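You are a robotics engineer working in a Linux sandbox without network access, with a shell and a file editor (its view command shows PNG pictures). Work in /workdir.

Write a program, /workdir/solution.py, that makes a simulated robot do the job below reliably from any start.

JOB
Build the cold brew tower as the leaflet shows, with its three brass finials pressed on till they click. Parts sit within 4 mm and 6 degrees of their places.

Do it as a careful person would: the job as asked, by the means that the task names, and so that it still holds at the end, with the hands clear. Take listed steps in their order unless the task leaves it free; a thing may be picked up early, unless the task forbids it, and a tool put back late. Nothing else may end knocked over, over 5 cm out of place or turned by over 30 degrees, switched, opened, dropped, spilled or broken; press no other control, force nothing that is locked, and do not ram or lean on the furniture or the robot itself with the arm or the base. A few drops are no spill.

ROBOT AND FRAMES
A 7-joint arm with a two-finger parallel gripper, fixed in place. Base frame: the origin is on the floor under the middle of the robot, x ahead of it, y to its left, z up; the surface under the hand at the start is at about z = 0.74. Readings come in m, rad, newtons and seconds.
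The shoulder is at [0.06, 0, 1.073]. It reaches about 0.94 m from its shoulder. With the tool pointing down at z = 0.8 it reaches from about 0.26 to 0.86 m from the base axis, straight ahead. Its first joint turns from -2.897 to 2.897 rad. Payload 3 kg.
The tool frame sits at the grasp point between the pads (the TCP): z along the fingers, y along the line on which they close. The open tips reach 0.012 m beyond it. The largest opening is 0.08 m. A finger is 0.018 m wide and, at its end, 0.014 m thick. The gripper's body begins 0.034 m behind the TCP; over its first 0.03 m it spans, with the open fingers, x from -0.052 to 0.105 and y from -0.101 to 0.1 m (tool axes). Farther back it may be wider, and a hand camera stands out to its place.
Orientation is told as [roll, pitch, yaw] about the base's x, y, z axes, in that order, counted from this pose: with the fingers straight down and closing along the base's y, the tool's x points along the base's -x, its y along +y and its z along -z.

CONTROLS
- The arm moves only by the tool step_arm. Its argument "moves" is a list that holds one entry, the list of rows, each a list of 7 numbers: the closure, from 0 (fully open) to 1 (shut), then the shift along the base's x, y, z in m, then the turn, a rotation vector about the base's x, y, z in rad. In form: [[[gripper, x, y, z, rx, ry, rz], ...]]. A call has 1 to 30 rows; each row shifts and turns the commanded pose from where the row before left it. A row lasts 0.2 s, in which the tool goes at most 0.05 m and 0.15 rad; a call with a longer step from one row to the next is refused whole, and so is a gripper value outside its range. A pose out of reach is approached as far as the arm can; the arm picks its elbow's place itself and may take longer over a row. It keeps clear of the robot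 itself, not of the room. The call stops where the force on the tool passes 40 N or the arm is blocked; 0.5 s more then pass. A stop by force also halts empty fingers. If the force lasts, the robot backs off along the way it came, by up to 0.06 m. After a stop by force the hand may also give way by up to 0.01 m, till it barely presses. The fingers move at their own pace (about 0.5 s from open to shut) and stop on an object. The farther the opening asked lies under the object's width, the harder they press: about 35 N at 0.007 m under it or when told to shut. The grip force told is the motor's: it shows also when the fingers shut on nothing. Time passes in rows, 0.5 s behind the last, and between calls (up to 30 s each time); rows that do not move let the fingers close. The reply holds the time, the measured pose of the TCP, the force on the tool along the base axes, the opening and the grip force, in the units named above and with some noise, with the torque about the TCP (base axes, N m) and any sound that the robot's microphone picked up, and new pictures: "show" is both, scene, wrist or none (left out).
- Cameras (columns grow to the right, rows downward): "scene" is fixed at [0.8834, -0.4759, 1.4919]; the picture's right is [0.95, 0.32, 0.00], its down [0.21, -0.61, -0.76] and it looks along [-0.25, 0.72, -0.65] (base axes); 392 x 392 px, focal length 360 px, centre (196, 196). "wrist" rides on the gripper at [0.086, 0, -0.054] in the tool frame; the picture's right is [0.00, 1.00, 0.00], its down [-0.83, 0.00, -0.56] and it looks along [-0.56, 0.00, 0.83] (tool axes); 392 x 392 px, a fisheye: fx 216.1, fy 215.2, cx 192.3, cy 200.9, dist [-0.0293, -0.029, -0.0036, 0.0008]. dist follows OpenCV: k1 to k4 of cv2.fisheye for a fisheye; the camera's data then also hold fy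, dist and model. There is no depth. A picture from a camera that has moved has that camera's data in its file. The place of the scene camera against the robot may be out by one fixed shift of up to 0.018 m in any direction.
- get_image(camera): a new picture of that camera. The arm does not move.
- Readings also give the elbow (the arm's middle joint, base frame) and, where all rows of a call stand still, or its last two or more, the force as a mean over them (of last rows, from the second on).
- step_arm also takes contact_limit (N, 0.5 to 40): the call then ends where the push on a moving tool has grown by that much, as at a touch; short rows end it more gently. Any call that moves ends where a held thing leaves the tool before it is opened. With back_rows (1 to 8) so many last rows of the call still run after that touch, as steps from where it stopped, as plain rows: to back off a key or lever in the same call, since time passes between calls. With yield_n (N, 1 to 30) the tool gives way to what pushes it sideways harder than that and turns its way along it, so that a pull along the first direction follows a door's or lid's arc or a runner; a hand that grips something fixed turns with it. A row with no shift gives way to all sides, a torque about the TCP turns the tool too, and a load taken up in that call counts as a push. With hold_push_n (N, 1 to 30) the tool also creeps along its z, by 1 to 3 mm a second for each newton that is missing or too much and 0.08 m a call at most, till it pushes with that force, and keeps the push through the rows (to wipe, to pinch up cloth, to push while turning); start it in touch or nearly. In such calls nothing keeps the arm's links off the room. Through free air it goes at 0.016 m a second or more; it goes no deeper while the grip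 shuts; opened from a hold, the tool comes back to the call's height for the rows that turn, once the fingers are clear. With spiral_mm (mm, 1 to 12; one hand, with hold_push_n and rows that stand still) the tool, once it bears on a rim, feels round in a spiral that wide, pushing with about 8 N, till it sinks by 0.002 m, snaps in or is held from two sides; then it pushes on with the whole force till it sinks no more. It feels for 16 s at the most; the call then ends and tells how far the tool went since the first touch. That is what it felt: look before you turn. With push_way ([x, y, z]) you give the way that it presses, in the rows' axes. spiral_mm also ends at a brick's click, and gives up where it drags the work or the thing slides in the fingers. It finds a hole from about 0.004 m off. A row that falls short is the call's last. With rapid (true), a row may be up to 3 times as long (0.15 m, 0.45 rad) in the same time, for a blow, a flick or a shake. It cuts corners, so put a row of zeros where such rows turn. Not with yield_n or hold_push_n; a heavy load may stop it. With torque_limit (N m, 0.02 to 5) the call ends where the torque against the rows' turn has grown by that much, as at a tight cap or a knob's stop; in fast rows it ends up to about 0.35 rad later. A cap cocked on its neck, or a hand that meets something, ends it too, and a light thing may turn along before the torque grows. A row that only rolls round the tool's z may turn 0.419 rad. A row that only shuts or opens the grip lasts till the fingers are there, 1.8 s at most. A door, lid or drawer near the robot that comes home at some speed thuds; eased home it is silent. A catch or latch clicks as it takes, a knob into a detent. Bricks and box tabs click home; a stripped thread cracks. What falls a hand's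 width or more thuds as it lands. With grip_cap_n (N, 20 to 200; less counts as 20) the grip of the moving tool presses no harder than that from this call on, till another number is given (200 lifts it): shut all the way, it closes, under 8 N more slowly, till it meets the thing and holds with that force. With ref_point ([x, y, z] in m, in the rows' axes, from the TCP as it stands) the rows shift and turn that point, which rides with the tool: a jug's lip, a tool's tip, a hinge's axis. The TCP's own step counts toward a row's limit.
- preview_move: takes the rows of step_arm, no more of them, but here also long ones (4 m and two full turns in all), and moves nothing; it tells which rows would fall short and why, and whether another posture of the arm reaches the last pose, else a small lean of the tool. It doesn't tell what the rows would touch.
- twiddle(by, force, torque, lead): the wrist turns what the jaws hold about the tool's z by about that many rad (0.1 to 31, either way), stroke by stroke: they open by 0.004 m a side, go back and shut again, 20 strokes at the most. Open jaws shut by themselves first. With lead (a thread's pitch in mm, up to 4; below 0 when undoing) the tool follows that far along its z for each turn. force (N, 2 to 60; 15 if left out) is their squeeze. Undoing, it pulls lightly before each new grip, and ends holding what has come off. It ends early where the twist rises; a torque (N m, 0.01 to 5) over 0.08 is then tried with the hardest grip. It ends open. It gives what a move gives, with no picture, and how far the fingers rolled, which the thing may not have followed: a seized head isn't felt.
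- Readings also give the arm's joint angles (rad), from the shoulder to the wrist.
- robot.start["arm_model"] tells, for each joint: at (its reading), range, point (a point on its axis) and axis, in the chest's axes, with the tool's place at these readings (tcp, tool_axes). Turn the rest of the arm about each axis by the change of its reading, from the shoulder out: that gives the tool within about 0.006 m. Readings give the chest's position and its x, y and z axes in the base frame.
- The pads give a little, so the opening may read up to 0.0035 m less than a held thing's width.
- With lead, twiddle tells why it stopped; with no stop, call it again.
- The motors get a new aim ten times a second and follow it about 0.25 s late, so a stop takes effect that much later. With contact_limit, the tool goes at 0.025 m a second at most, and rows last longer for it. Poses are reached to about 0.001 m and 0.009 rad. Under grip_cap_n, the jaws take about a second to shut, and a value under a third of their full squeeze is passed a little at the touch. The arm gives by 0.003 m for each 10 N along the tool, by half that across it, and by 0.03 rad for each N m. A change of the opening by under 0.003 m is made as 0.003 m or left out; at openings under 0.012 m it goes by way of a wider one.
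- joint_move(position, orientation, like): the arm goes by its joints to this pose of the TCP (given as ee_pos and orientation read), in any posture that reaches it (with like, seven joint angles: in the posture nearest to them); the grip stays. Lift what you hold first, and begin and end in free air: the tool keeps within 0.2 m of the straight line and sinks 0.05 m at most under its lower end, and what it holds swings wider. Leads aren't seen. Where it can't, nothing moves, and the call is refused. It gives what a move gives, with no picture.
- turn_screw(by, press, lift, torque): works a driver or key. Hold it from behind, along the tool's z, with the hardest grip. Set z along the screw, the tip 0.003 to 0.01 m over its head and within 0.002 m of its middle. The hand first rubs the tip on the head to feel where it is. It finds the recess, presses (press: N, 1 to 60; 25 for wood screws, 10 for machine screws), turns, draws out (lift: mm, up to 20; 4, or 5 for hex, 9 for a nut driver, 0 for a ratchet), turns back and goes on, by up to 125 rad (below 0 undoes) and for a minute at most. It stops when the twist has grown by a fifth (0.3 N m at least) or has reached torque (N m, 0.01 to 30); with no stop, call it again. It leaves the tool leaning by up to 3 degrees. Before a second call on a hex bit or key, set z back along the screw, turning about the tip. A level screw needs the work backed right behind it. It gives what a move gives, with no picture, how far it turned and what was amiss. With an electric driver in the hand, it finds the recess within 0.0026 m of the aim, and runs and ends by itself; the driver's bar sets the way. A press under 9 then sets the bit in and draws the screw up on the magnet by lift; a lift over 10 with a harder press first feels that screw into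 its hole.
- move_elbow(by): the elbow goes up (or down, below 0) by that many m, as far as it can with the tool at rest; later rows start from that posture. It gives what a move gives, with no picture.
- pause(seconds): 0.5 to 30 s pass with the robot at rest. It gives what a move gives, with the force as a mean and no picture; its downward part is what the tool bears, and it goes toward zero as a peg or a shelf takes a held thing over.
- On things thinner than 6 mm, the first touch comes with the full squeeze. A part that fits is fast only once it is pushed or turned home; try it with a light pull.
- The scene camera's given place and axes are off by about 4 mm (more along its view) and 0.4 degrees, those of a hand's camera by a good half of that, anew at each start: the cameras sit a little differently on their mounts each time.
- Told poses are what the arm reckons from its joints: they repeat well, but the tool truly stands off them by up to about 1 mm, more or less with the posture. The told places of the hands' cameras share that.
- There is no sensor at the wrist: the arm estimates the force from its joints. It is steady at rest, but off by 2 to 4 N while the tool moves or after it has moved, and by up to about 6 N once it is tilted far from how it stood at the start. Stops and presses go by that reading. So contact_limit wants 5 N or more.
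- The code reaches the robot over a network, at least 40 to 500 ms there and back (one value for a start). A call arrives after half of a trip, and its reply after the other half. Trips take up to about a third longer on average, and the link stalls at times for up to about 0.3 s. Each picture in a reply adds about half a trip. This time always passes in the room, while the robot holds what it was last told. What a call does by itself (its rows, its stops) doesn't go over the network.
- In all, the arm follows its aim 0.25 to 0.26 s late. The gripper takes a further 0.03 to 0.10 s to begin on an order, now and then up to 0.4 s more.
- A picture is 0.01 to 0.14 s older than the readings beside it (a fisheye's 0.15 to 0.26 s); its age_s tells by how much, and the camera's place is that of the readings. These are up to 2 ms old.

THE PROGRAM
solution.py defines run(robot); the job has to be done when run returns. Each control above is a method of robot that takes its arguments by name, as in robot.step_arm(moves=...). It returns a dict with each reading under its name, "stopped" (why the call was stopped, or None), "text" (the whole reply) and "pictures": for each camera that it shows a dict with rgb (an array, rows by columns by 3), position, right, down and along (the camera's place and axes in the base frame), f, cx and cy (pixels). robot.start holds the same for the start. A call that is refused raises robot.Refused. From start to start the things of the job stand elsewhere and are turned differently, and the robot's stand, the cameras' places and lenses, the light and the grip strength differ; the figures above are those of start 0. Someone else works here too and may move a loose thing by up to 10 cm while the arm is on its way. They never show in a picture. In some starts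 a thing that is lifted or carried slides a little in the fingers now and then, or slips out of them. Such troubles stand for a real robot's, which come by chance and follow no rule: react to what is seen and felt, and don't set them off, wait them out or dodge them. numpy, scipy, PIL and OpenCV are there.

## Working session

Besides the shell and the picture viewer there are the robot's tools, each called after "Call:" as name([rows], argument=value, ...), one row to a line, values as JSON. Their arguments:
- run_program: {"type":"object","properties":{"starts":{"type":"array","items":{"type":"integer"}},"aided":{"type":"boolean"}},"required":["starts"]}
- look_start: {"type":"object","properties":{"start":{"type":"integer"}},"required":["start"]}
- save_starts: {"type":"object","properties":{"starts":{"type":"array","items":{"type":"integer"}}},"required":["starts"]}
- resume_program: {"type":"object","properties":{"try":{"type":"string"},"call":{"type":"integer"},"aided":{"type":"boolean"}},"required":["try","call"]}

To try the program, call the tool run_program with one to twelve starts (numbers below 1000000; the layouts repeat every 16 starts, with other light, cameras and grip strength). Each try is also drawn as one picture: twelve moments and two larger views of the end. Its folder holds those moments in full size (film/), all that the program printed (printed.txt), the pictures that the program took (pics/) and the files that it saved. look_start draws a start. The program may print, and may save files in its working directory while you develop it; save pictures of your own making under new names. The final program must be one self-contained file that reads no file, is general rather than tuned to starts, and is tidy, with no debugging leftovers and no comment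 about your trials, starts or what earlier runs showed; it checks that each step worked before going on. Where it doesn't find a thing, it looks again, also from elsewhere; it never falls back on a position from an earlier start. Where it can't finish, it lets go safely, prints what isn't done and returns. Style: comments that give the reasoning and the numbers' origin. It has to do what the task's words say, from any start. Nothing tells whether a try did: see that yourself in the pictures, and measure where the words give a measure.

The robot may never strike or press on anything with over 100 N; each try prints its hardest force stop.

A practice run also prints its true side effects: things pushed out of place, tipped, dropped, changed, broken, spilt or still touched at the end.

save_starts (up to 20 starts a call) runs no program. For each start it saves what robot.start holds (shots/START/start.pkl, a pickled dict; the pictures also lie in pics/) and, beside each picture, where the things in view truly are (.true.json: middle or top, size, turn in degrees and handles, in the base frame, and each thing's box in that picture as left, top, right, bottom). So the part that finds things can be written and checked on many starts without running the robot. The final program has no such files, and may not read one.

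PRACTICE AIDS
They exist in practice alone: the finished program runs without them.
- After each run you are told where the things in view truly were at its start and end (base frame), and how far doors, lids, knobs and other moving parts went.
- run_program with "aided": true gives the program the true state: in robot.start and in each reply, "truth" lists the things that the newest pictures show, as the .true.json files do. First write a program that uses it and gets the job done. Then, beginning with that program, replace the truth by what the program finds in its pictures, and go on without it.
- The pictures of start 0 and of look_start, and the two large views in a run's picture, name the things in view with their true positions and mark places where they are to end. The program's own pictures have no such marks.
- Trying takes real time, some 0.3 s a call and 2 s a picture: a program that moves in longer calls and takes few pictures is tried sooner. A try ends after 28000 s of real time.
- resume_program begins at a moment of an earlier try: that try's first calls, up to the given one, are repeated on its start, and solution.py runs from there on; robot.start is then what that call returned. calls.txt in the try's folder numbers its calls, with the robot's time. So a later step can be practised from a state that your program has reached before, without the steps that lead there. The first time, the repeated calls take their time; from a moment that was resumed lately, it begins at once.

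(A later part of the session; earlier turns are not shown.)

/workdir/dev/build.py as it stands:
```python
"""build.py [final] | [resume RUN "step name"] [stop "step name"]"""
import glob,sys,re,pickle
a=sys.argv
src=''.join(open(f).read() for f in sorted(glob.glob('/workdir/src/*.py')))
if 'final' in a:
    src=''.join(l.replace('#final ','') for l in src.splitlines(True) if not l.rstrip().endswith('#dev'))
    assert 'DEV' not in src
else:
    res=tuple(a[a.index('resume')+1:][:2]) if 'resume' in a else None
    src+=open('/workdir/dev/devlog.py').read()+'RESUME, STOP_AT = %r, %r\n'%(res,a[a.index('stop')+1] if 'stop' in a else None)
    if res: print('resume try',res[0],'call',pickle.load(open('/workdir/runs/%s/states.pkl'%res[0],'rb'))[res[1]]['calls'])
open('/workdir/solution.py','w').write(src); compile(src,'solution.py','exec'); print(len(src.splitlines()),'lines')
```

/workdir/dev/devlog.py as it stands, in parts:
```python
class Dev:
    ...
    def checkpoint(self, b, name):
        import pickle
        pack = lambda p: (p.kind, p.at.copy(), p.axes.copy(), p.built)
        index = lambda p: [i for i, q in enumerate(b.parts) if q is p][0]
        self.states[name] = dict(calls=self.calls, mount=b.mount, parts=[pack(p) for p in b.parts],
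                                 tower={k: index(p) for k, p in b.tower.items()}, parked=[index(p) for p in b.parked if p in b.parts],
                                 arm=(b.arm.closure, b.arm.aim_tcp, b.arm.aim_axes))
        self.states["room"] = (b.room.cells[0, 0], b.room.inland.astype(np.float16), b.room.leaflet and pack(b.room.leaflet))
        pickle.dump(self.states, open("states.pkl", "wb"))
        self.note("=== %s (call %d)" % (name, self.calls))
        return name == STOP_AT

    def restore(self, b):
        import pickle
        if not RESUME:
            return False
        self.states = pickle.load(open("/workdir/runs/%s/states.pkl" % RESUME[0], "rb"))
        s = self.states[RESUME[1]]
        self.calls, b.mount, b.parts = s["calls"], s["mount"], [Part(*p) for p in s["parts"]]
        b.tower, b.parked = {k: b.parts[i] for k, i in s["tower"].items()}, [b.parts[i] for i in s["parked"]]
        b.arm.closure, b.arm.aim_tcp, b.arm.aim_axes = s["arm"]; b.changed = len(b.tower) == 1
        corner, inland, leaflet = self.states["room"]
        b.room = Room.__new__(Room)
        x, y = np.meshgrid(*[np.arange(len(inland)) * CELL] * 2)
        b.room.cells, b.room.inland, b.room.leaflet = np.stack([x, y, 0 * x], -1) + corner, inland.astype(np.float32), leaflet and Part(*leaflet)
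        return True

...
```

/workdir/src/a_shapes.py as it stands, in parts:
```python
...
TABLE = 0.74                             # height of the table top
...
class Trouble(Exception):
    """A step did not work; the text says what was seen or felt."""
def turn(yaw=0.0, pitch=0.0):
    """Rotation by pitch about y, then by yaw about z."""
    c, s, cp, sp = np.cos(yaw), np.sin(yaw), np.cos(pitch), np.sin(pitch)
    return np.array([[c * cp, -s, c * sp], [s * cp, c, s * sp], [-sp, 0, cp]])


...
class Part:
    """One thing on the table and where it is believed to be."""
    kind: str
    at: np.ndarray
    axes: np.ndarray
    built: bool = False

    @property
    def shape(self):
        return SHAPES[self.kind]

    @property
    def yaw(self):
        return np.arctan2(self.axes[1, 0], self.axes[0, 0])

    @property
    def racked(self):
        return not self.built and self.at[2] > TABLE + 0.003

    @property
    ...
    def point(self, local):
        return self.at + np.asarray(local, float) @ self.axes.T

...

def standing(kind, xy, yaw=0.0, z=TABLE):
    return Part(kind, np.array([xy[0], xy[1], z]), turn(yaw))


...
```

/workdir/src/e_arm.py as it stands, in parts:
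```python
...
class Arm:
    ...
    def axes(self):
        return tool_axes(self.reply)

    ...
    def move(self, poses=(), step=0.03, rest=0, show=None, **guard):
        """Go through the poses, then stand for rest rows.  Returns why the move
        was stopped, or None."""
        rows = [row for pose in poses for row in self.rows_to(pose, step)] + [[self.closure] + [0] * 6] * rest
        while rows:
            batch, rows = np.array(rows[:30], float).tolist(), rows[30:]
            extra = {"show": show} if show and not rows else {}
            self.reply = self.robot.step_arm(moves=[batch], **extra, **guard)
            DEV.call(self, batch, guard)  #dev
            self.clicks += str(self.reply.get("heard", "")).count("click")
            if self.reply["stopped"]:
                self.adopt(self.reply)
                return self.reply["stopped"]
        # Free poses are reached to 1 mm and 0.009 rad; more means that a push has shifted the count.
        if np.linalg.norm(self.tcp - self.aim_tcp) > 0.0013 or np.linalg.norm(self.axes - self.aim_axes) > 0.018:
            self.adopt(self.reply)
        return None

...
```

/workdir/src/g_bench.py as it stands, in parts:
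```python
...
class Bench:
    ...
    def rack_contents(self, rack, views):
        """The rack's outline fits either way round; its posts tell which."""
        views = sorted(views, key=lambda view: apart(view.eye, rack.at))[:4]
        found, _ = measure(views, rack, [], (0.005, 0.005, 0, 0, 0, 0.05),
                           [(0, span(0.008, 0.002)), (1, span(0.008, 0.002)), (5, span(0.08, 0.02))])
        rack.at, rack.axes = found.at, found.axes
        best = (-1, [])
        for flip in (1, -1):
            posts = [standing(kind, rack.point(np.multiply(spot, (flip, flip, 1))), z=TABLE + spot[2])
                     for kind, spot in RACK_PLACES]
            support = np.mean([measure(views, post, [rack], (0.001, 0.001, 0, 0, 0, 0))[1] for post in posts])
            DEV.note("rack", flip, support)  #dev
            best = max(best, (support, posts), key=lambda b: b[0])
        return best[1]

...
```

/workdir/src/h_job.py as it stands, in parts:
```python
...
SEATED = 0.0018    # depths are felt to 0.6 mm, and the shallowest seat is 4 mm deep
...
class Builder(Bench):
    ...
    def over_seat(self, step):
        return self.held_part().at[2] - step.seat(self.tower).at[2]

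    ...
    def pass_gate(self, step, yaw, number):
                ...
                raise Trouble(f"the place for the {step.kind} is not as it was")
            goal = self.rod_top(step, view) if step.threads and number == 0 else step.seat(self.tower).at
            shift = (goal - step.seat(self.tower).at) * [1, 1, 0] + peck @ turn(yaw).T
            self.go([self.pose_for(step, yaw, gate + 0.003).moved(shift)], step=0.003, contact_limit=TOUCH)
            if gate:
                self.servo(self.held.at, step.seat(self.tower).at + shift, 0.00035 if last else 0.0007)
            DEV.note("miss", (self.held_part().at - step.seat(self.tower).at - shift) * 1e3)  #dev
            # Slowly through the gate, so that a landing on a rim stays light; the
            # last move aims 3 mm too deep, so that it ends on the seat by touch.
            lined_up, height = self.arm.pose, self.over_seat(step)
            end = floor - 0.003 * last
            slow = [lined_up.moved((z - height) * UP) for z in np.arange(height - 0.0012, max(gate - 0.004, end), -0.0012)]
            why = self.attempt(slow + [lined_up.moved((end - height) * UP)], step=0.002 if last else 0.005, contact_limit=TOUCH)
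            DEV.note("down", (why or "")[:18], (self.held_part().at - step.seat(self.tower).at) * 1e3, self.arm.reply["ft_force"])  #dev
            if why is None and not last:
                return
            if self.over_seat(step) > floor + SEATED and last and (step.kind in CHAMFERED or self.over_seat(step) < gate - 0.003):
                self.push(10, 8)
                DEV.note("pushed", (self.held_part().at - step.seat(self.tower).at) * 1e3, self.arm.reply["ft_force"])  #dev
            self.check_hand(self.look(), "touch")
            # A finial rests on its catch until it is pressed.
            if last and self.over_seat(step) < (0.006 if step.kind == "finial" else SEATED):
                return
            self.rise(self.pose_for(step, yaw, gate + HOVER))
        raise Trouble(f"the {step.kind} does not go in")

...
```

View /workdir/runs/019_start24/film.png

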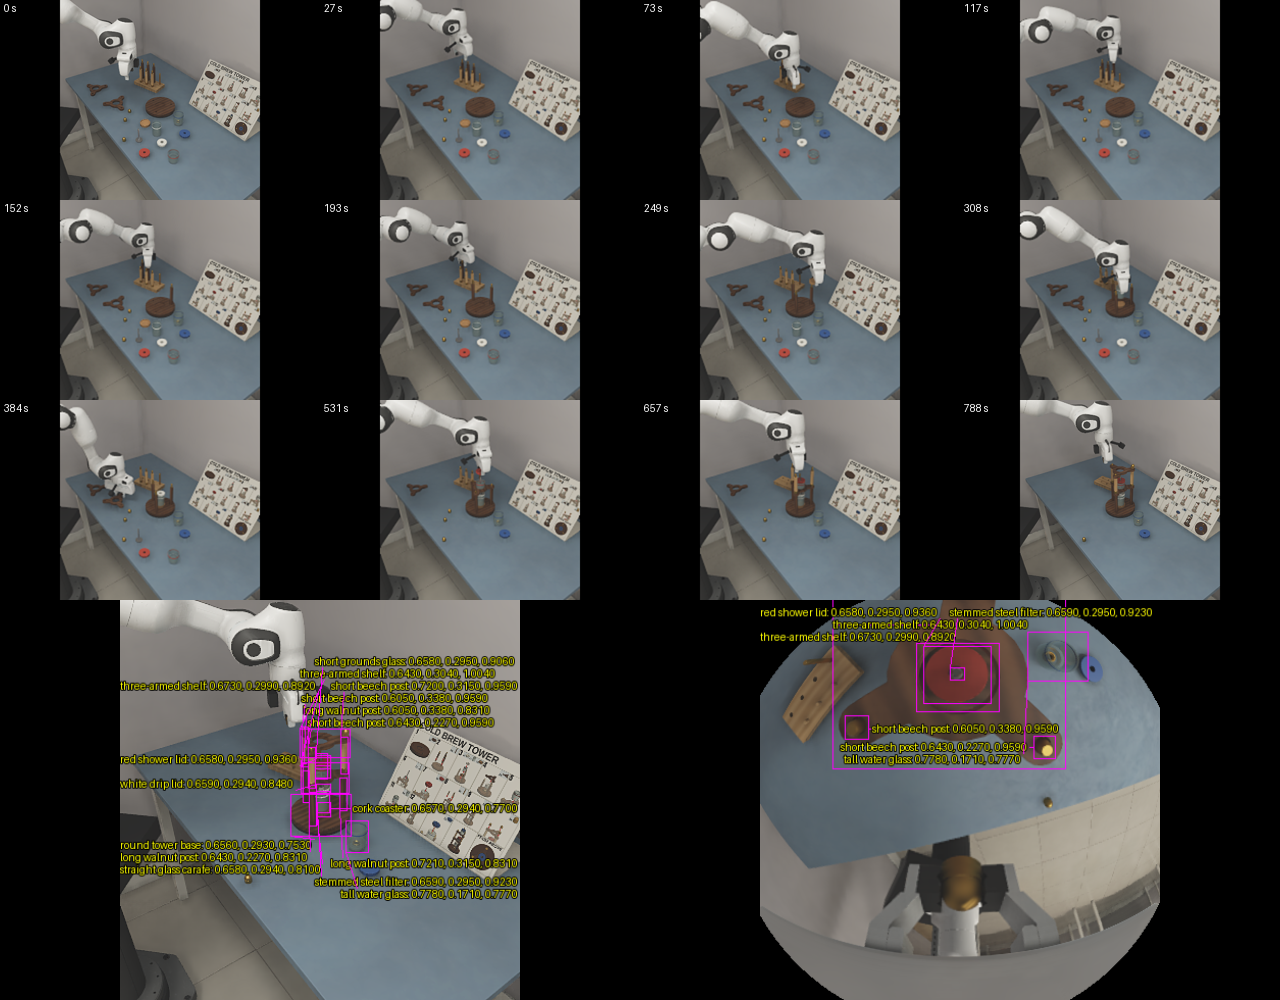

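```bash
cd /workdir
python3 - <<'E'
import re
def sub(f,a,b,n=1):
    s=open(f).read(); assert s.count(a)>=1,(f,a); open(f,'w').write(s.replace(a,b))
sub('src/a_shapes.py','''    built: bool = False

''','''    built: bool = False     # it is a part of the tower
    racked: bool = False    # it stands in the rack

''')
sub('src/a_shapes.py','''    @property
    def racked(self):
        return not self.built and self.at[2] > TABLE + 0.003

''','')
sub('src/g_bench.py','''            posts = [standing(kind, rack.point(np.multiply(spot, (flip, flip, 1))), z=TABLE + spot[2])
''','''            posts = [Part(kind, rack.point(np.multiply(spot, (flip, flip, 1))), np.eye(3), racked=True)
''')
sub('src/a_shapes.py','''def standing(kind, xy, yaw=0.0, z=TABLE):
    return Part(kind, np.array([xy[0], xy[1], z]), turn(yaw))''','''def standing(kind, xy, yaw=0.0):
    return Part(kind, np.array([xy[0], xy[1], TABLE]), turn(yaw))''')
sub('src/e_arm.py','''self.clicks += str(self.reply.get("heard", "")).count("click")''','''self.clicks += any(sound in str(self.reply.get("heard")) for sound in ("click", "snap"))''')
sub('src/h_job.py','''            end = floor - 0.003 * last
''','''            end = floor - 0.003 * last
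            if last and step.kind in ("water glass", "needle", "blue lid"): end -= 0.012  #dev
''')
sub('src/h_job.py','''            # A finial rests on its catch until it is pressed.
''','''            if last and step.kind in ("water glass", "needle", "blue lid") and self.over_seat(step) < gate - 0.0035: return  #dev
            if last and self.over_seat(step) < -SEATED:
                raise Trouble(f"nothing bears the {step.kind}")
            # A finial rests on its catch until it is pressed.
''')
sub('dev/devlog.py','''pack = lambda p: (p.kind, p.at.copy(), p.axes.copy(), p.built)''','''pack = lambda p: (p.kind, p.at.copy(), p.axes.copy(), p.built, p.racked)''')
sub('dev/devlog.py','''        b.tower, b.parked =''','''        for p in b.parts: p.racked = bool(not p.built and p.at[2] > TABLE + 0.003)
        b.tower, b.parked =''')
E
grep -n "standing(" src/*.py | grep "z=" ; python3 dev/build.py resume 019_start24 "upper shelf"
```

```text
resume try 019_start24 call 292
1717 lines
```

Call:
resume_program(try="019_start24", call=292)

```text
start 24: the program ran to its end; ended at 784 s after 54 calls; force stops 0; side effects: tower shelf1 is still touched; picture: runs/021_start24/film.png
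truly, at the start (base frame, m): round tower base middle [0.656, 0.293, 0.753], turned 49.0 degrees; long walnut post middle [0.483, 0.6, 0.829], turned -27.0 degrees; short beech post middle [0.482, 0.544, 0.825], turned -27.0 degrees; long walnut post middle [0.527, 0.577, 0.829], turned -27.0 degrees; short beech post middle [0.527, 0.522, 0.825], turned -27.0 degrees; long walnut post middle [0.572, 0.555, 0.829], turned -27.0 degrees; short beech post middle [0.571, 0.499, 0.825], turned -27.0 degrees; three-armed shelf middle [0.381, 0.314, 0.746], turned -14.0 degrees; three-armed shelf middle [0.171, 0.446, 0.746], turned 65.0 degrees; cork coaster middle [0.596, 0.136, 0.748], turned -61.0 degrees; straight glass carafe middle [0.673, 0.071, 0.776], turned -69.0 degrees; white drip lid middle [0.712, 0.0, 0.748], turned 43.0 degrees; short grounds glass middle [0.781, -0.099, 0.768], turned 18.0 degrees; stemmed steel filter middle [0.59, 0.008, 0.78], turned 93.0 degrees; red shower lid middle [0.638, -0.081, 0.748], turned -32.0 degrees; tall water glass middle [0.778, 0.171, 0.777], turned -79.0 degrees
truly, at the end (base frame, m): round tower base middle [0.656, 0.293, 0.753], turned 49.0 degrees; long walnut post middle [0.643, 0.227, 0.831], turned -59.0 degrees; short beech post middle [0.643, 0.227, 0.959], turned -57.0 degrees; long walnut post middle [0.605, 0.338, 0.831], turned -6.0 degrees; short beech post middle [0.605, 0.338, 0.959], turned -14.0 degrees; long walnut post middle [0.721, 0.315, 0.831], turned -9.0 degrees; short beech post middle [0.72, 0.315, 0.959], turned -16.0 degrees; three-armed shelf middle [0.673, 0.299, 0.892], turned -71.0 degrees; three-armed shelf middle [0.644, 0.305, 1.004], turned 49.0 degrees; cork coaster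 middle [0.657, 0.294, 0.77], turned -47.0 degrees; straight glass carafe middle [0.658, 0.294, 0.81], turned -57.0 degrees; white drip lid middle [0.659, 0.294, 0.848], turned 82.0 degrees; short grounds glass middle [0.658, 0.294, 0.906], turned 52.0 degrees; stemmed steel filter middle [0.658, 0.295, 0.923], turned 119.0 degrees; red shower lid middle [0.658, 0.294, 0.936], turned -1.0 degrees; tall water glass middle [0.778, 0.171, 0.777], turned -79.0 degrees
elf         sup 0.77 d [-1.2 -1.3  0.4] [0. 0. 5.]
  675 gripped shelf 0.0294 30.0 servo 0.5
  675   ref    shelf         sup 0.63 d [-0.3  0.4  0.3] [-0. -1. -0.]
  687   hand   shelf         sup 0.63 d [0.1 0.2 0.1] [-0. -1. -0.]
  687   hover  beech post    sup 0.77 d [-1.1 -0.2  0. ] [0. 0. 0.]
  687   hover  beech post    sup 0.73 d [-0.4  0.3 -0. ] [0. 0. 0.]
  694 miss [ 0.07  -0.072 25.093] servo 0.9 0.7 0.7 0.5 0.1
  698 down  [ 0.086 -0.213 -2.   ] [-1.4, 0.3, 4.0]
  698   touch  shelf         sup 0.65 d [-0.3  0.5  0.2] [ 0.  7. -0.]
upper shelf: nothing bears the shelf
  704   !! stopped in row 22: the held thing left the tool; the commanded pose is now the measured one {'heard': 'thud'} [ 0.88  0.01  0.18  2.08 -0.    1.05  0.51]
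upper shelf: the shelf slipped out of the fingers
  707 again shelf [0.316 0.468 0.74 ] 0.96674025
  707 plan shelf r 0.53 twist -0.53 pitch 0.00
  713   locate shelf         sup 0.81 d [-1.1 -1.5  0.4] [0. 0. 6.]
  719 gripped shelf 0.0294 29.9 servo 0.6
  719   ref    shelf         sup 0.70 d [0.1 0.1 0.3] [-0. -2.  0.]
  729   hand   shelf         sup 0.74 d [0.  0.5 0.4] [-0.  0.  0.]
  729   hover  beech post    sup 0.71 d [0.1 0.1 0. ] [0. 0. 0.]
  729   hover  beech post    sup 0.93 d [-0.2 -0.5  0. ] [0. 0. 0.]
  732 miss [ 0.143 -0.022 23.66 ] servo 0.4 0.1
  736 down  [-0.048 -0.25  -1.84 ] [0.2, -1.5, 0.0]
  736   touch  shelf         sup 0.73 d [-0.2  0.4  0. ] [ 0. -0. -0.]
upper shelf: nothing bears the shelf
  746   hand   shelf         sup 0.73 d [-0.2  0.2 -0.2] [ 0. -2. -0.]
  748 miss [-0.354  0.27   3.335]
  750 down stopped in row 6:  [-0.125  0.909 -0.206] [-1.3, -0.3, 0.9]
  750   touch  shelf         sup 0.73 d [-0.1  0.2  0.1] [-0.  1.  0.]
  755   placed shelf         sup 0.76 d [-0.1  0.1  0.3] [ 1. -0. -3.]
  755   free   shelf         sup 0.77 d [-0.1  0.1  0.3] [ 3. -1. -3.]
  755 plan shelf r 0.53 twist -0.53 pitch 0.00
  757   locate shelf         sup 0.81 d [0.2 0.3 0.4] [0. 0. 1.]
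  762 gripped shelf 0.0294 30.4 servo 0.9
  762   ref    shelf         sup 0.73 d [-0.5  0.3  0.3] [-0. -2.  0.]
  773   hand   shelf         sup 0.73 d [ 0.4  0.6 -0. ] [ 0.  0. -0.]
  773   hover  beech post    sup 0.85 d [ 0.2  0.7 -0. ] [0. 0. 0.]
  780 miss [ 0.094  0.14  24.454] servo 0.4 0.4 0.4 0.4 0.2
  783 down  [-0.106 -0.16  -1.946] [-0.8, -1.1, 2.5]
  784   touch  shelf         sup 0.73 d [0.4 0.4 0.3] [0. 2. 0.]
upper shelf: nothing bears the shelf
Not finished: the upper shelf is not in place
```

```bash
cd /workdir && python3 - <<'E'
def sub(f,a,b,n=1):
    s=open(f).read(); assert s.count(a)>=1,(f,a); open(f,'w').write(s.replace(a,b))
sub('src/h_job.py','''            # last move aims 3 mm too deep, so that it ends on the seat by touch.''','''            # last move aims 6 mm too deep, so that it ends on the seat by touch.''')
sub('src/h_job.py','end = floor - 0.003 * last','end = floor - 0.006 * last')
sub('src/h_job.py','''if last and self.over_seat(step) < -SEATED:''','''if last and why is None and self.over_seat(step) < -0.004:''')
E
python3 dev/build.py resume 019_start24 "upper shelf"
```

```text
resume try 019_start24 call 292
1717 lines
```

Call:
resume_program(try="019_start24", call=292)

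```text
start 24: the program ran to its end; ended at 953 s after 139 calls; force stops 0; side effects: none; picture: runs/022_start24/film.png
truly, at the start (base frame, m): round tower base middle [0.656, 0.293, 0.753], turned 49.0 degrees; long walnut post middle [0.483, 0.6, 0.829], turned -27.0 degrees; short beech post middle [0.482, 0.544, 0.825], turned -27.0 degrees; long walnut post middle [0.527, 0.577, 0.829], turned -27.0 degrees; short beech post middle [0.527, 0.522, 0.825], turned -27.0 degrees; long walnut post middle [0.572, 0.555, 0.829], turned -27.0 degrees; short beech post middle [0.571, 0.499, 0.825], turned -27.0 degrees; three-armed shelf middle [0.381, 0.314, 0.746], turned -14.0 degrees; three-armed shelf middle [0.171, 0.446, 0.746], turned 65.0 degrees; cork coaster middle [0.596, 0.136, 0.748], turned -61.0 degrees; straight glass carafe middle [0.673, 0.071, 0.776], turned -69.0 degrees; white drip lid middle [0.712, 0.0, 0.748], turned 43.0 degrees; short grounds glass middle [0.781, -0.099, 0.768], turned 18.0 degrees; stemmed steel filter middle [0.59, 0.008, 0.78], turned 93.0 degrees; red shower lid middle [0.638, -0.081, 0.748], turned -32.0 degrees; tall water glass middle [0.778, 0.171, 0.777], turned -79.0 degrees
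truly, at the end (base frame, m): round tower base middle [0.656, 0.293, 0.753], turned 49.0 degrees; long walnut post middle [0.643, 0.227, 0.831], turned -59.0 degrees; short beech post middle [0.643, 0.227, 0.959], turned -58.0 degrees; long walnut post middle [0.605, 0.338, 0.831], turned -7.0 degrees; short beech post middle [0.605, 0.338, 0.959], turned -17.0 degrees; long walnut post middle [0.721, 0.315, 0.831], turned -9.0 degrees; short beech post middle [0.721, 0.315, 0.959], turned -17.0 degrees; three-armed shelf middle [0.673, 0.299, 0.892], turned -71.0 degrees; three-armed shelf middle [0.643, 0.305, 1.004], turned 49.0 degrees; cork coaster middle [0.657, 0.294, 0.77], turned -47.0 degrees; straight glass carafe middle [0.658, 0.294, 0.81], turned -57.0 degrees; white drip lid middle [0.659, 0.294, 0.848], turned 82.0 degrees; short grounds glass middle [0.658, 0.295, 0.906], turned 52.0 degrees; stemmed steel filter middle [0.657, 0.295, 0.923], turned 119.0 degrees; red shower lid middle [0.657, 0.294, 0.936], turned -1.0 degrees; tall water glass middle [0.656, 0.294, 1.027], turned -46.0 degrees
 851   hand   water glass   sup 0.69 d [-0.2  0.1 -0.1] [0. 3. 0.]
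  851   hover  shelf         sup 0.52 d [ 0.7  0.7 -1.1] [0. 0. 4.]
  854 miss [-0.048 -0.044 23.1  ] servo 0.5 0.1
  858 down stopped in row 17: [-0.048 -0.044 -1.8  ] [-0.4, -1.5, 0.3]
  858   touch  water glass   sup 0.68 d [-0.4 -0.1 -0.1] [-0.  5. -0.]
  863   placed water glass   sup 0.60 d [ 0.2 -0.6 -1. ] [ 0.  1. -0.]
  863   free   water glass   sup 0.61 d [-0.2 -0.6 -1. ] [ 0.  6. -0.]
  863 === needle (call 386)
  863 plan needle r 0.77 twist 0.00 pitch 0.00
  869   locate needle        sup 0.63 d [-0.5  1.4 -0. ] [0. 0. 0.]
  874 gripped needle 0.0095 29.8 servo 0.5
  874   ref    needle        sup 0.72 d [0.2 0.3 0.3] [ 0. -0. -0.]
  883   hand   needle        sup 0.68 d [ 2.6  0.2 -0.1] [ -0. -26.   0.]
  883   hover  water glass   sup 0.56 d [-0.3 -0.2 -0.7] [0. 0. 0.]
  884 miss [ 0.101  0.655 72.899] servo 0.7
  888 down  [ 0.001  0.755 26.899] [-1.0, -0.7, 0.1]
  888   hand   needle        sup 0.69 d [ 2.8  0.3 -0.2] [ -0. -27.   0.]
  888   hover  water glass   sup 0.62 d [ 0.1  0.3 -1.3] [0. 0. 0.]
  895 miss [ 0.078 -0.179 17.399] servo 0.4 0.4 0.6 0.6 0.2
  899 down stopped in row 16: [ 0.378 -0.079 -1.901] [-1.2, 0.2, -0.2]
  900   touch  needle        sup 0.57 d [1.  0.4 0.1] [ -0. -11.  -0.]
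  904   placed needle        sup 0.57 d [-0.6  0.4 -0.3] [-0. -0. -0.]
  904   free   needle        sup 0.63 d [-0.   0.3 -2.2] [-2.  4.  0.]
  904 === blue lid (call 406)
  904 plan blue lid r 0.77 twist 0.00 pitch 0.00
  912   locate blue lid      sup 0.61 d [ 1.5  1.3 -0.2] [0. 0. 0.]
  917 gripped blue lid 0.0565 30.2 servo 0.3
  917   ref    blue lid      sup 0.70 d [-0.2  0.   0.3] [-0. -4.  0.]
  927   hand   blue lid      sup 0.82 d [ 0.4  0.  -0.7] [-0. -9. -0.]
  927   hover  water glass   sup 0.57 d [-0.1 -0.2 -1.1] [0. 0. 0.]
  927   rod    needle        sup 0.65 d [ 0.  -0.1 -0. ] [3. 4. 0.]
  928 miss [ 0.028  0.336 44.901] servo 0.3
  931 down  [ 0.413  0.543 17.901] [-0.5, -0.3, 1.4]
  932   hand   blue lid      sup 0.83 d [ 0.8  0.  -0.4] [  0. -10.  -0.]
  932   hover  water glass   sup 0.59 d [-0.   0.3 -0.7] [0. 0. 0.]
  941 miss [ 0.361 -0.039 10.401] servo 0.5 0.5 0.8 0.4 0.9 0.4
  944 down stopped in row 13: [-0.039  0.261 -2.199] [-1.6, -0.2, 1.5]
  945   touch  blue lid      sup 0.81 d [ 0.7  0.2 -0.3] [-0. -8.  0.]
  949   placed blue lid      sup 0.75 d [-0.1  0.2 -2.1] [0. 0. 0.]
  949   free   blue lid      sup 0.76 d [ 0.4  0.3 -2.7] [ 8. -6. -0.]
```

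```bash
cd /workdir && head -75 runs/022_start24/printed.txt; python3 dev/fits.py runs/022_start24 "" placed 200
```

```text
    0 === upper shelf (call 292)
    0 plan shelf r 0.46 twist -0.62 pitch 0.00
  670   locate shelf         sup 0.73 d [-1.3 -1.2  0.5] [0. 0. 5.]
  675 gripped shelf 0.0294 30.3 servo 0.6
  675   ref    shelf         sup 0.65 d [-0.4  0.4  0.5] [-0. -2.  0.]
  687   hand   shelf         sup 0.70 d [ 0.5  0.3 -4.9] [ -0. -77.   0.]
  687 SLID [-0.511  0.317  4.899] 0.15654509
  687   hover  beech post    sup 0.75 d [-1.3  0.1  0. ] [0. 0. 0.]
  687   hover  beech post    sup 0.71 d [-0.7  0.2 -0. ] [0. 0. 0.]
  696 miss [-0.399  0.103 25.777] servo 0.6 0.5 0.4 0.7 0.5 0.6
  701 down stopped in row 19: [-0.026  0.278 -1.907] [-0.9, -1.1, 1.7]
  702   touch  shelf         sup 0.70 d [ 0.4 -0.2  0. ] [-0.  1.  0.]
  706   placed shelf         sup 0.78 d [ 0.  -0.3 -1.5] [0. 0. 3.]
  706   free   shelf         sup 0.77 d [ 0.1 -0.3 -1.6] [3. 0. 3.]
  706 === finial 1 (call 313)
  706 plan finial r 0.44 twist 0.00 pitch 0.00
  713   locate finial        sup 0.79 d [-0.1  1.4  0.1] [0. 0. 0.]
  713   beside finial        sup 0.63 d [-0.1 -0.2 -0.2] [0. 0. 0.]
  720 gripped finial 0.0181 29.9 servo 1.1 0.4
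  720   ref    finial        sup 0.62 d [-0.1  0.2 -0.2] [-0. -0. -0.]
  729   hand   finial        sup 0.86 d [-0.4  0.   0.3] [ 0. 11.  0.]
  729   hover  shelf         sup 0.87 d [ 0.1  0.  -1.6] [0. 0. 0.]
  738 miss [ 0.389 -0.037 13.201] servo 0.5 0.5 0.6 0.8 0.5 0.4
  742 down stopped in row 13: [ 0.589 -0.037 -0.299] [-1.9, -0.4, 0.6]
  742   touch  finial        sup 0.60 d [-0.2  0.1  0.4] [-0. 12. -0.]
  745   !! None {'heard': 'snap'} [ 0.5   0.65 -0.08  1.25  0.06  1.23 -0.03]
  745 pressed [ 1.809  0.7   -3.496] [-3.4, -2.6, 28.7] 1
  746   pushed finial        sup 0.36 d [-0.1  0.1  2.3] [0. 6. 0.]
  746 SLID [ 0.079  0.108 -2.315] 0.017701613
  753   placed finial        sup 0.43 d [1.3 0.4 0.5] [-0.  0.  0.]
  753   free   finial        sup 0.49 d [0.  0.4 2.4] [-11.  24.  -0.]
  753 === finial 2 (call 336)
  753 plan finial r 0.48 twist 0.00 pitch 0.00
  759   locate finial        sup 0.62 d [-0.1 -0.  -0. ] [0. 0. 0.]
  765 gripped finial 0.0187 30.3 servo 0.7
  765   ref    finial        sup 0.55 d [ 0.2 -0.3  0. ] [ 0. -0.  0.]
  773   hand   finial        sup 0.72 d [ 0.4 -0.  -0. ] [ -0. -14.  -0.]
  773   hover  shelf         sup 0.84 d [-1.   0.5 -1.4] [ 0.  0. -5.]
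  776 miss [ 0.005  0.232 13.8  ] servo 0.7 0.2
  779 down stopped in row 13: [ 0.205  0.032 -1.   ] [1.6, -1.0, 0.9]
  780   touch  finial        sup 0.61 d [0.1 0.  0.7] [ 0. -5.  0.]
  783   !! None {'heard': 'snap'} [ 0.6   0.33 -0.05  1.75  0.01  1.06 -0.  ]
  783 pressed [ 1.522  0.677 -4.503] [-0.3, -0.4, 28.0] 2
  784   pushed finial        sup 0.80 d [ 0.1 -0.1  2.3] [ 0. -0. -0.]
  784 SLID [-0.062 -0.095 -2.334] 0.07530975
  790   placed finial        sup 0.44 d [-1.2 -0.3 -0.5] [ 0. -0.  0.]
  790   free   finial        sup 0.67 d [-0.1 -0.3 -2.1] [ 12. -15.  -0.]
  790 === finial 3 (call 353)
  790 plan finial r 0.45 twist 0.00 pitch 0.00
  799   locate finial        sup 0.72 d [1.7 1.  0.1] [0. 0. 0.]
  805 gripped finial 0.0183 29.9 servo 0.5
  805   ref    finial        sup 0.57 d [-0.2  0.3 -0.3] [-0. -0. -0.]
  814   hand   finial        sup 0.77 d [0.1 0.3 0.4] [-0. -7. -0.]
  814   hover  shelf         sup 0.57 d [-0.1 -0.1 -1.1] [ 0.  0. -5.]
  818 miss [ 0.083 -0.162 11.5  ] servo 0.4 0.4 0.2
  821 down stopped in row 11: [ 0.583  0.038 -0.6  ] [-2.0, 0.6, 1.8]
  822   touch  finial        sup 0.82 d [-0.1  0.2  0.2] [0. 0. 0.]
  825   !! None {'heard': 'snap'} [ 0.48  0.27 -0.13  1.84  0.04  1.01 -0.03]
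  825 pressed [ 1.961  0.038 -3.905] [-2.7, -0.9, 27.9] 3
  826   pushed finial        sup 0.90 d [0.  0.2 2.2] [-0.  0.  0.]
  826 SLID [-0.072  0.217 -2.206] 0.063857004
  833   placed finial        sup 0.48 d [-0.9 -0.4 -0.5] [-0. -0. -0.]
  833   free   finial        sup 0.66 d [ 0.  -0.3 -1.6] [ 1. -2. -0.]
  833 === water glass (call 372)
  833 plan water glass r 0.74 twist -0.35 pitch 0.17
  838   locate water glass   sup 0.63 d [-0.9 -0.1  0.6] [0. 0. 0.]
  838   beside blue lid      sup 0.68 d [ 1.7  0.  -0.1] [0. 0. 0.]
  842 gripped water glass 0.0575 30.4 servo 0.2
  842   ref    water glass   sup 0.73 d [0.4 0.6 0.8] [ 0. -2.  0.]
  851   hand   water glass   sup 0.69 d [-0.2  0.1 -0.1] [0. 3. 0.]
  851   hover  shelf         sup 0.52 d [ 0.7  0.7 -1.1] [0. 0. 4.]
  854 miss [-0.048 -0.044 23.1  ] servo 0.5 0.1
  858 down stopped in row 17: [-0.048 -0.044 -1.8  ] [-0.4, -1.5, 0.3]
  858   touch  water glass   sup 0.68 d [-0.4 -0.1 -0.1] [-0.  5. -0.]
  863   placed water glass   sup 0.60 d [ 0.2 -0.6 -1. ] [ 0.  1. -0.]
7
```

View /tmp/f.png

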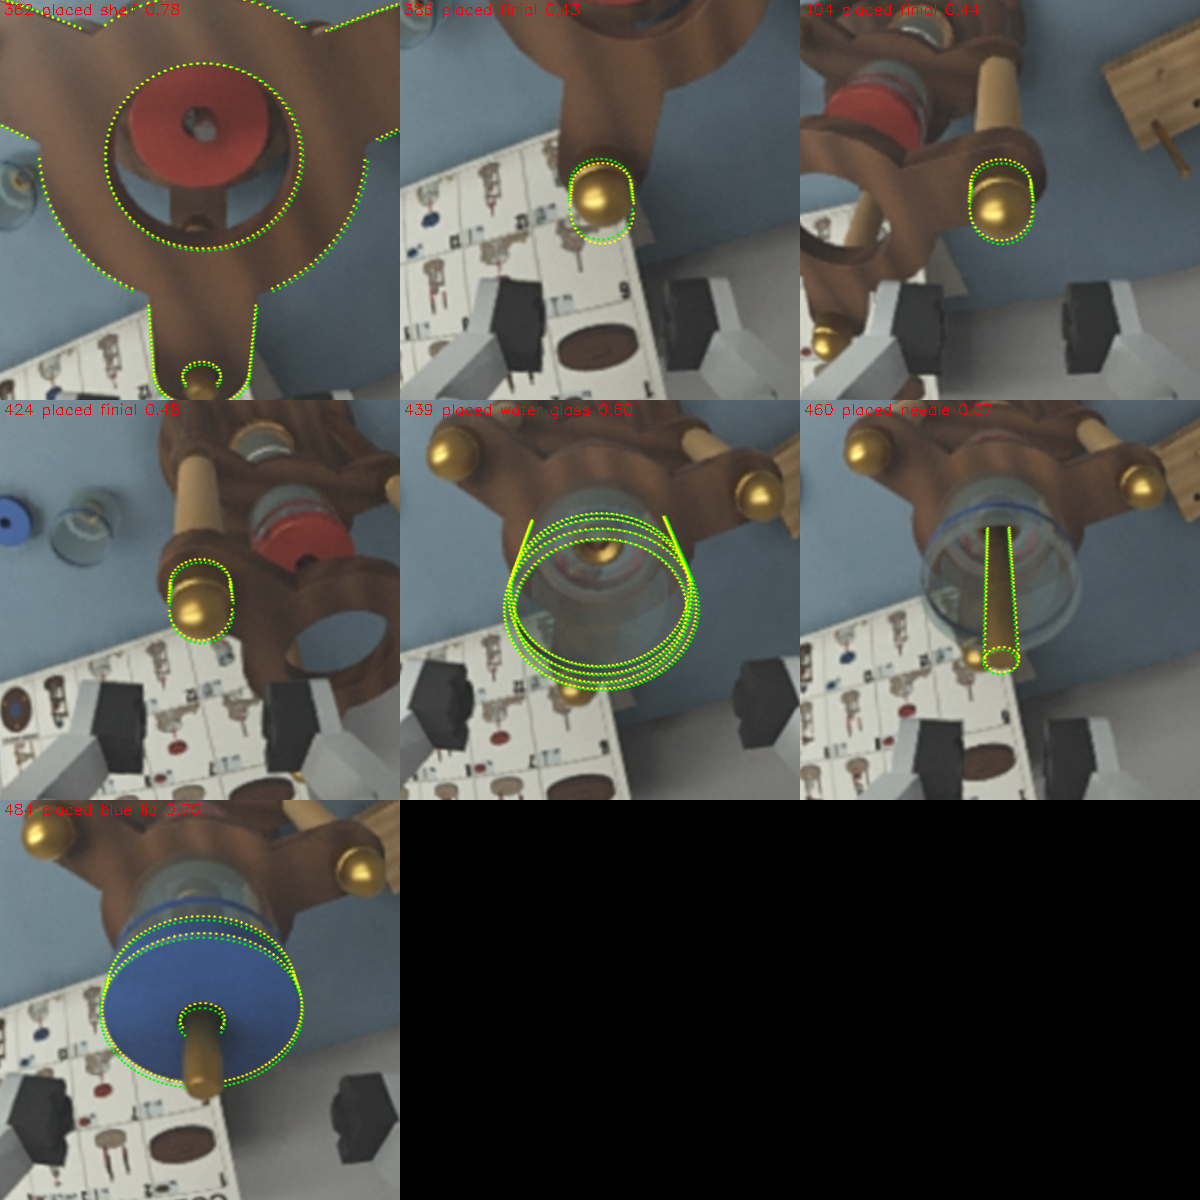

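View /workdir/runs/022_start24/film.png

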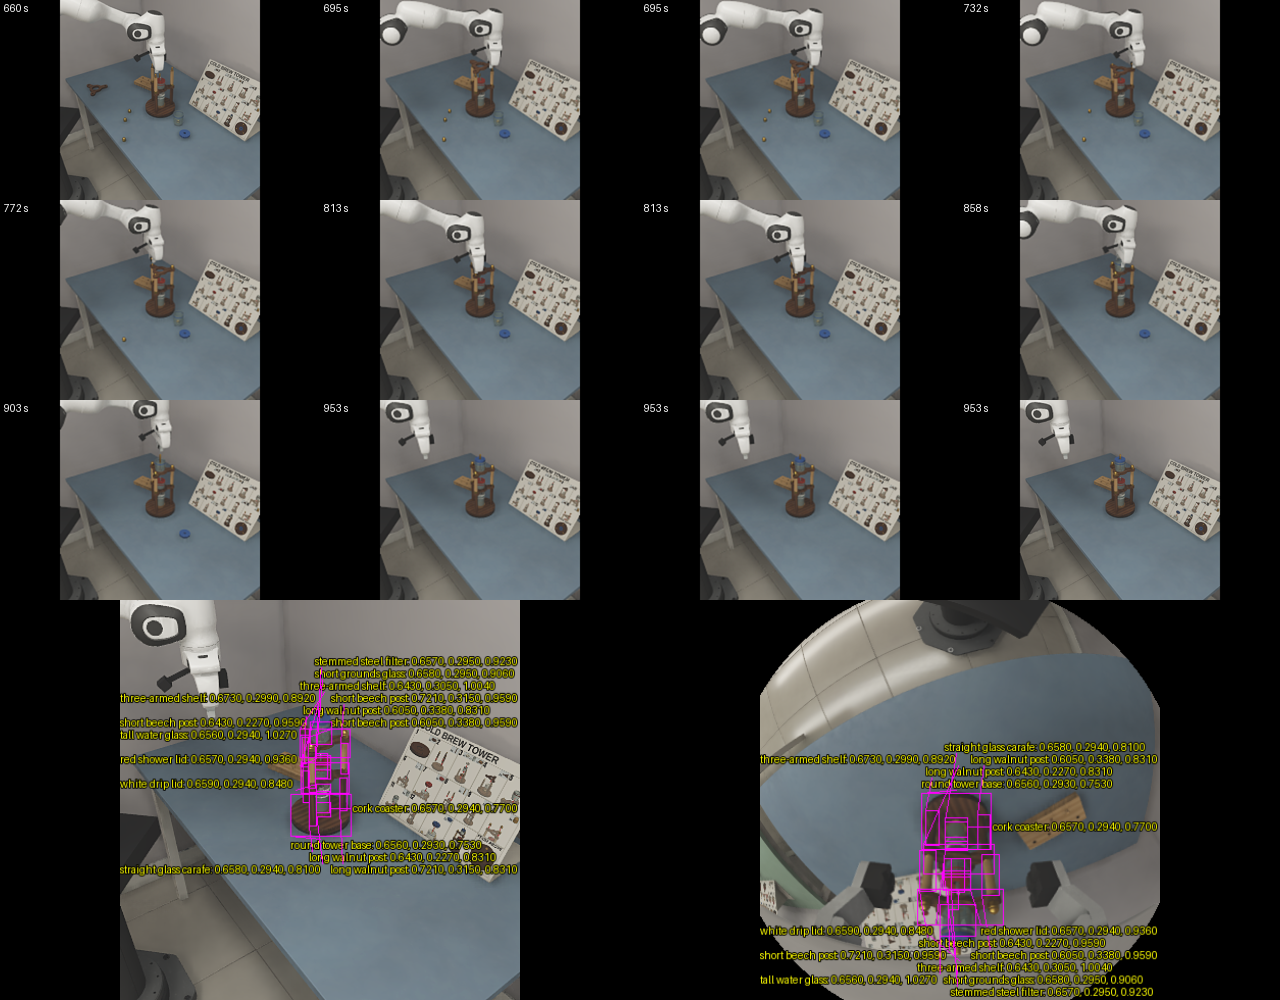

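```bash
cd /workdir && python3 - <<'E'
import pickle,numpy as np
s=pickle.load(open('runs/022_start24/states.pkl','rb'))
st=s['blue lid']
for k,i in st['tower'].items(): print(k,np.round(st['parts'][i][1],4))
E
cat dev/dims2.py; cat dev/ld.py
```

```text
base [0.6565 0.2927 0.74  ]
walnut post 1 [0.7225 0.3144 0.75  ]
walnut post 2 [0.6063 0.3383 0.75  ]
walnut post 3 [0.6423 0.2265 0.75  ]
coaster [0.6573 0.2931 0.764 ]
carafe [0.6588 0.294  0.776 ]
white lid [0.659  0.2939 0.842 ]
lower shelf [0.657  0.2932 0.888 ]
grounds glass [0.6587 0.2959 0.882 ]
filter [0.6586 0.298  0.902 ]
red lid [0.6588 0.2945 0.932 ]
beech post 1 [0.7227 0.3143 0.9   ]
beech post 2 [0.6052 0.3377 0.9   ]
beech post 3 [0.6419 0.2263 0.9   ]
upper shelf [0.6571 0.2937 1.    ]
finial 1 [0.7254 0.3159 1.012 ]
finial 2 [0.606  0.3374 1.012 ]
finial 3 [0.6432 0.2259 1.012 ]
water glass [0.6572 0.2932 0.992 ]
needle [0.6568 0.2933 0.997 ]
from fits import *
import sol_all as S
def gather(F,kind,at,maxd=0.2,tol=0.006,t=(0,1e9)):
    out={}
    for f in F:
        if not t[0]<=f['reply']['clock']<=t[1]: continue
        cand=f['others']+([f['after']] if f['tag'] in('locate','aim','hover','placed') else [])
        me=[p for p in cand if p.kind==kind and np.linalg.norm(p.at-at)<tol]
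        if not me or np.linalg.norm(f['view'].eye-me[0].point([0,0,me[0].shape.height]))>maxd: continue
        oth=[p for p in f['others']+[f['after']] if p is not me[0]]
        if len(oth)>=len(out.get(f['file'],(0,[]))[1]): out[f['file']]=(f['view'],oth)
    return list(out.values())
def fitd(groups,kind,make,d0,spread6,dspread=0.002,reaches=(3,2,2,1.5,1.5)):
    """groups: [(part,[(view,others)])] share the dims"""
    d0=np.array(d0,float); n=len(d0); G=len(groups); keep=S.SHAPES[kind]
    sp=np.r_[np.ones(n)*dspread,np.tile(spread6,G)]; v=np.zeros(len(sp)); free=np.flatnonzero(sp)
    ap=lambda v:([nudged(g[0],v[n+6*i:n+6*i+6],np.eye(3),g[0].at) for i,g in enumerate(groups)],make(*(d0+v[:n])))
    for reach in reaches:
        P,sh=ap(v); S.SHAPES[kind]=sh; E=[]
        for i,g in enumerate(groups):
          for w,oth in g[1]:
            p=P[i]; eye=(w.eye-p.at)@p.axes; allp,_=sh.outline(eye); pts,nr=visible_outline(w,p,oth)
            if not len(pts): continue
            idx=[np.argmin(np.linalg.norm(allp-q,axis=1)) for q in pts]
            uv=w.project(p.point(pts)); o,st=w.edge_near(uv,nr,reach); E.append((i,w,eye,idx,nr,uv+o[:,None]*nr,st,len(allp)))
        def mis(v):
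            P,sh=ap(v); out=[]
            for i,w,eye,idx,nr,e,st,N in E:
                a=sh.outline(eye)[0]
                if len(a)!=N: return None
                out.append(((w.project(P[i].point(a[idx]))-e)*nr).sum(1))
            return np.concatenate(out)
        st=np.concatenate([f[6] for f in E]); tr=st**2/(st**2+36); m=mis(v); J=[]
        for i in free:
            h=1e-7*np.eye(len(v))[i]; a=mis(v+h); J.append((a-m)/1e-7 if a is not None else (m-mis(v-h))/1e-7)
        J=np.array(J).T; step=np.zeros(len(free))
        for _ in range(8):
            w_=tr/(1+((m+J@step)/(.2*reach))**2); N=J.T@(J*w_[:,None])+np.diag(sp[free]**-2.); step=-np.linalg.solve(N,J.T@(w_*m)+v[free]/sp[free]**2)
        v[free]+=step
    P,sh=ap(v); S.SHAPES[kind]=keep
    print(kind,'views',len(E),'dims',(d0+v[:n])*1e3,'sup %.2f'%np.mean((np.abs(m+J@step)<.8)*tr),'pose',*[v[n+6*i:n+6*i+6][np.array(spread6)>0]*1e3 for i in range(G)])
    return P,sh
def tower(run,name):
    s=pickle.load(open('runs/%s/states.pkl'%run,'rb'))[name]; return {k:Part(*s['parts'][i]) for k,i in s['tower'].items()},[Part(*p) for p in s['parts']]
def atz(p,z): return replace(p,at=np.r_[p.at[:2],z])
import sys,glob,json,os,pickle; sys.path.insert(0,'/workdir'); sys.path.insert(0,'/workdir/dev')
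import numpy as np, cv2
from mont import mont
np.set_printoptions(suppress=True,precision=2,linewidth=170)
src=''.join(open(f).read() for f in sorted(glob.glob('/workdir/src/*.py')))
src+=open('/workdir/dev/devlog.py').read(); os.makedirs('/tmp/m%d'%os.getpid(),exist_ok=True); open('/tmp/m%d/sol_all.py'%os.getpid(),'w').write(src); sys.path.insert(0,'/tmp/m%d'%os.getpid())
from sol_all import *
import sol_all as S
CT=np.array([0.086,0,-0.054]); CA=np.array([[0,1,0],[-.8266,0,-.5628],[-.5628,0,.8266]])
def loadreply(path,opening=0.08):
    c=json.load(open(path.replace('.png','.json'))); c['rgb']=cv2.imread(path)[...,::-1].copy()
    cam='wrist' if 'wrist' in path else 'scene'
    R=np.array([c['right'],c['down'],c['along']]).T@CA; u,_,vt=np.linalg.svd(R); R=u@vt
    return {'pictures':{cam:c},'ee_pos':np.array(c['position'])-R@CT,'orientation':Rotation.from_matrix(R@FINGERS_DOWN).as_euler('xyz'),'opening':opening}
def loadview(path,mount=np.zeros(7),opening=0.08):
    return View(loadreply(path,opening),'wrist' if 'wrist' in path else 'scene',mount)
def overlay(view,parts,others=(),scale=3,box=None,mask=False,gain=1.0):
    im=(view.rgb[...,::-1]*gain).clip(0,255)
    if mask: im=im*(0.6+0.4*view.free[...,None])
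    im=cv2.resize(im.astype(np.uint8),None,fx=scale,fy=scale,interpolation=cv2.INTER_CUBIC); U=[]
    for k,p in enumerate(parts):
        pts,_=visible_outline(view,p,[o for o in others if o is not p]); uv=view.project(p.point(pts)); U.append(uv)
        for q in uv: cv2.circle(im,(int((q[0]+.5)*scale*8-4),int((q[1]+.5)*scale*8-4)),5,[(0,255,0),(0,255,255),(255,0,255)][k%3],-1,cv2.LINE_AA,3)
    if box:
        uv=np.vstack(U); m=np.clip((uv.min(0)+uv.max(0))/2 if len(uv) else np.array([196,196]),box/2,392-box/2); a=((m-box/2)*scale).astype(int); im=im[a[1]:a[1]+int(box*scale),a[0]:a[0]+int(box*scale)]
    return im
NAMES={'round tower base':'base','long walnut post':'walnut post','short beech post':'beech post','three-armed shelf':'shelf','cork coaster':'coaster','straight glass carafe':'carafe','white drip lid':'white lid','short grounds glass':'grounds glass','stemmed steel filter':'filter','red shower lid':'red lid','tall water glass':'water glass'}
```

```bash
cd /workdir
python3 - <<'E'
s=open('src/h_job.py').read()
s=''.join(l for l in s.splitlines(True) if '("water glass", "needle", "blue lid")' not in l)
open('src/h_job.py','w').write(s)
E
python3 dev/build.py
```

```text
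1715 lines
```

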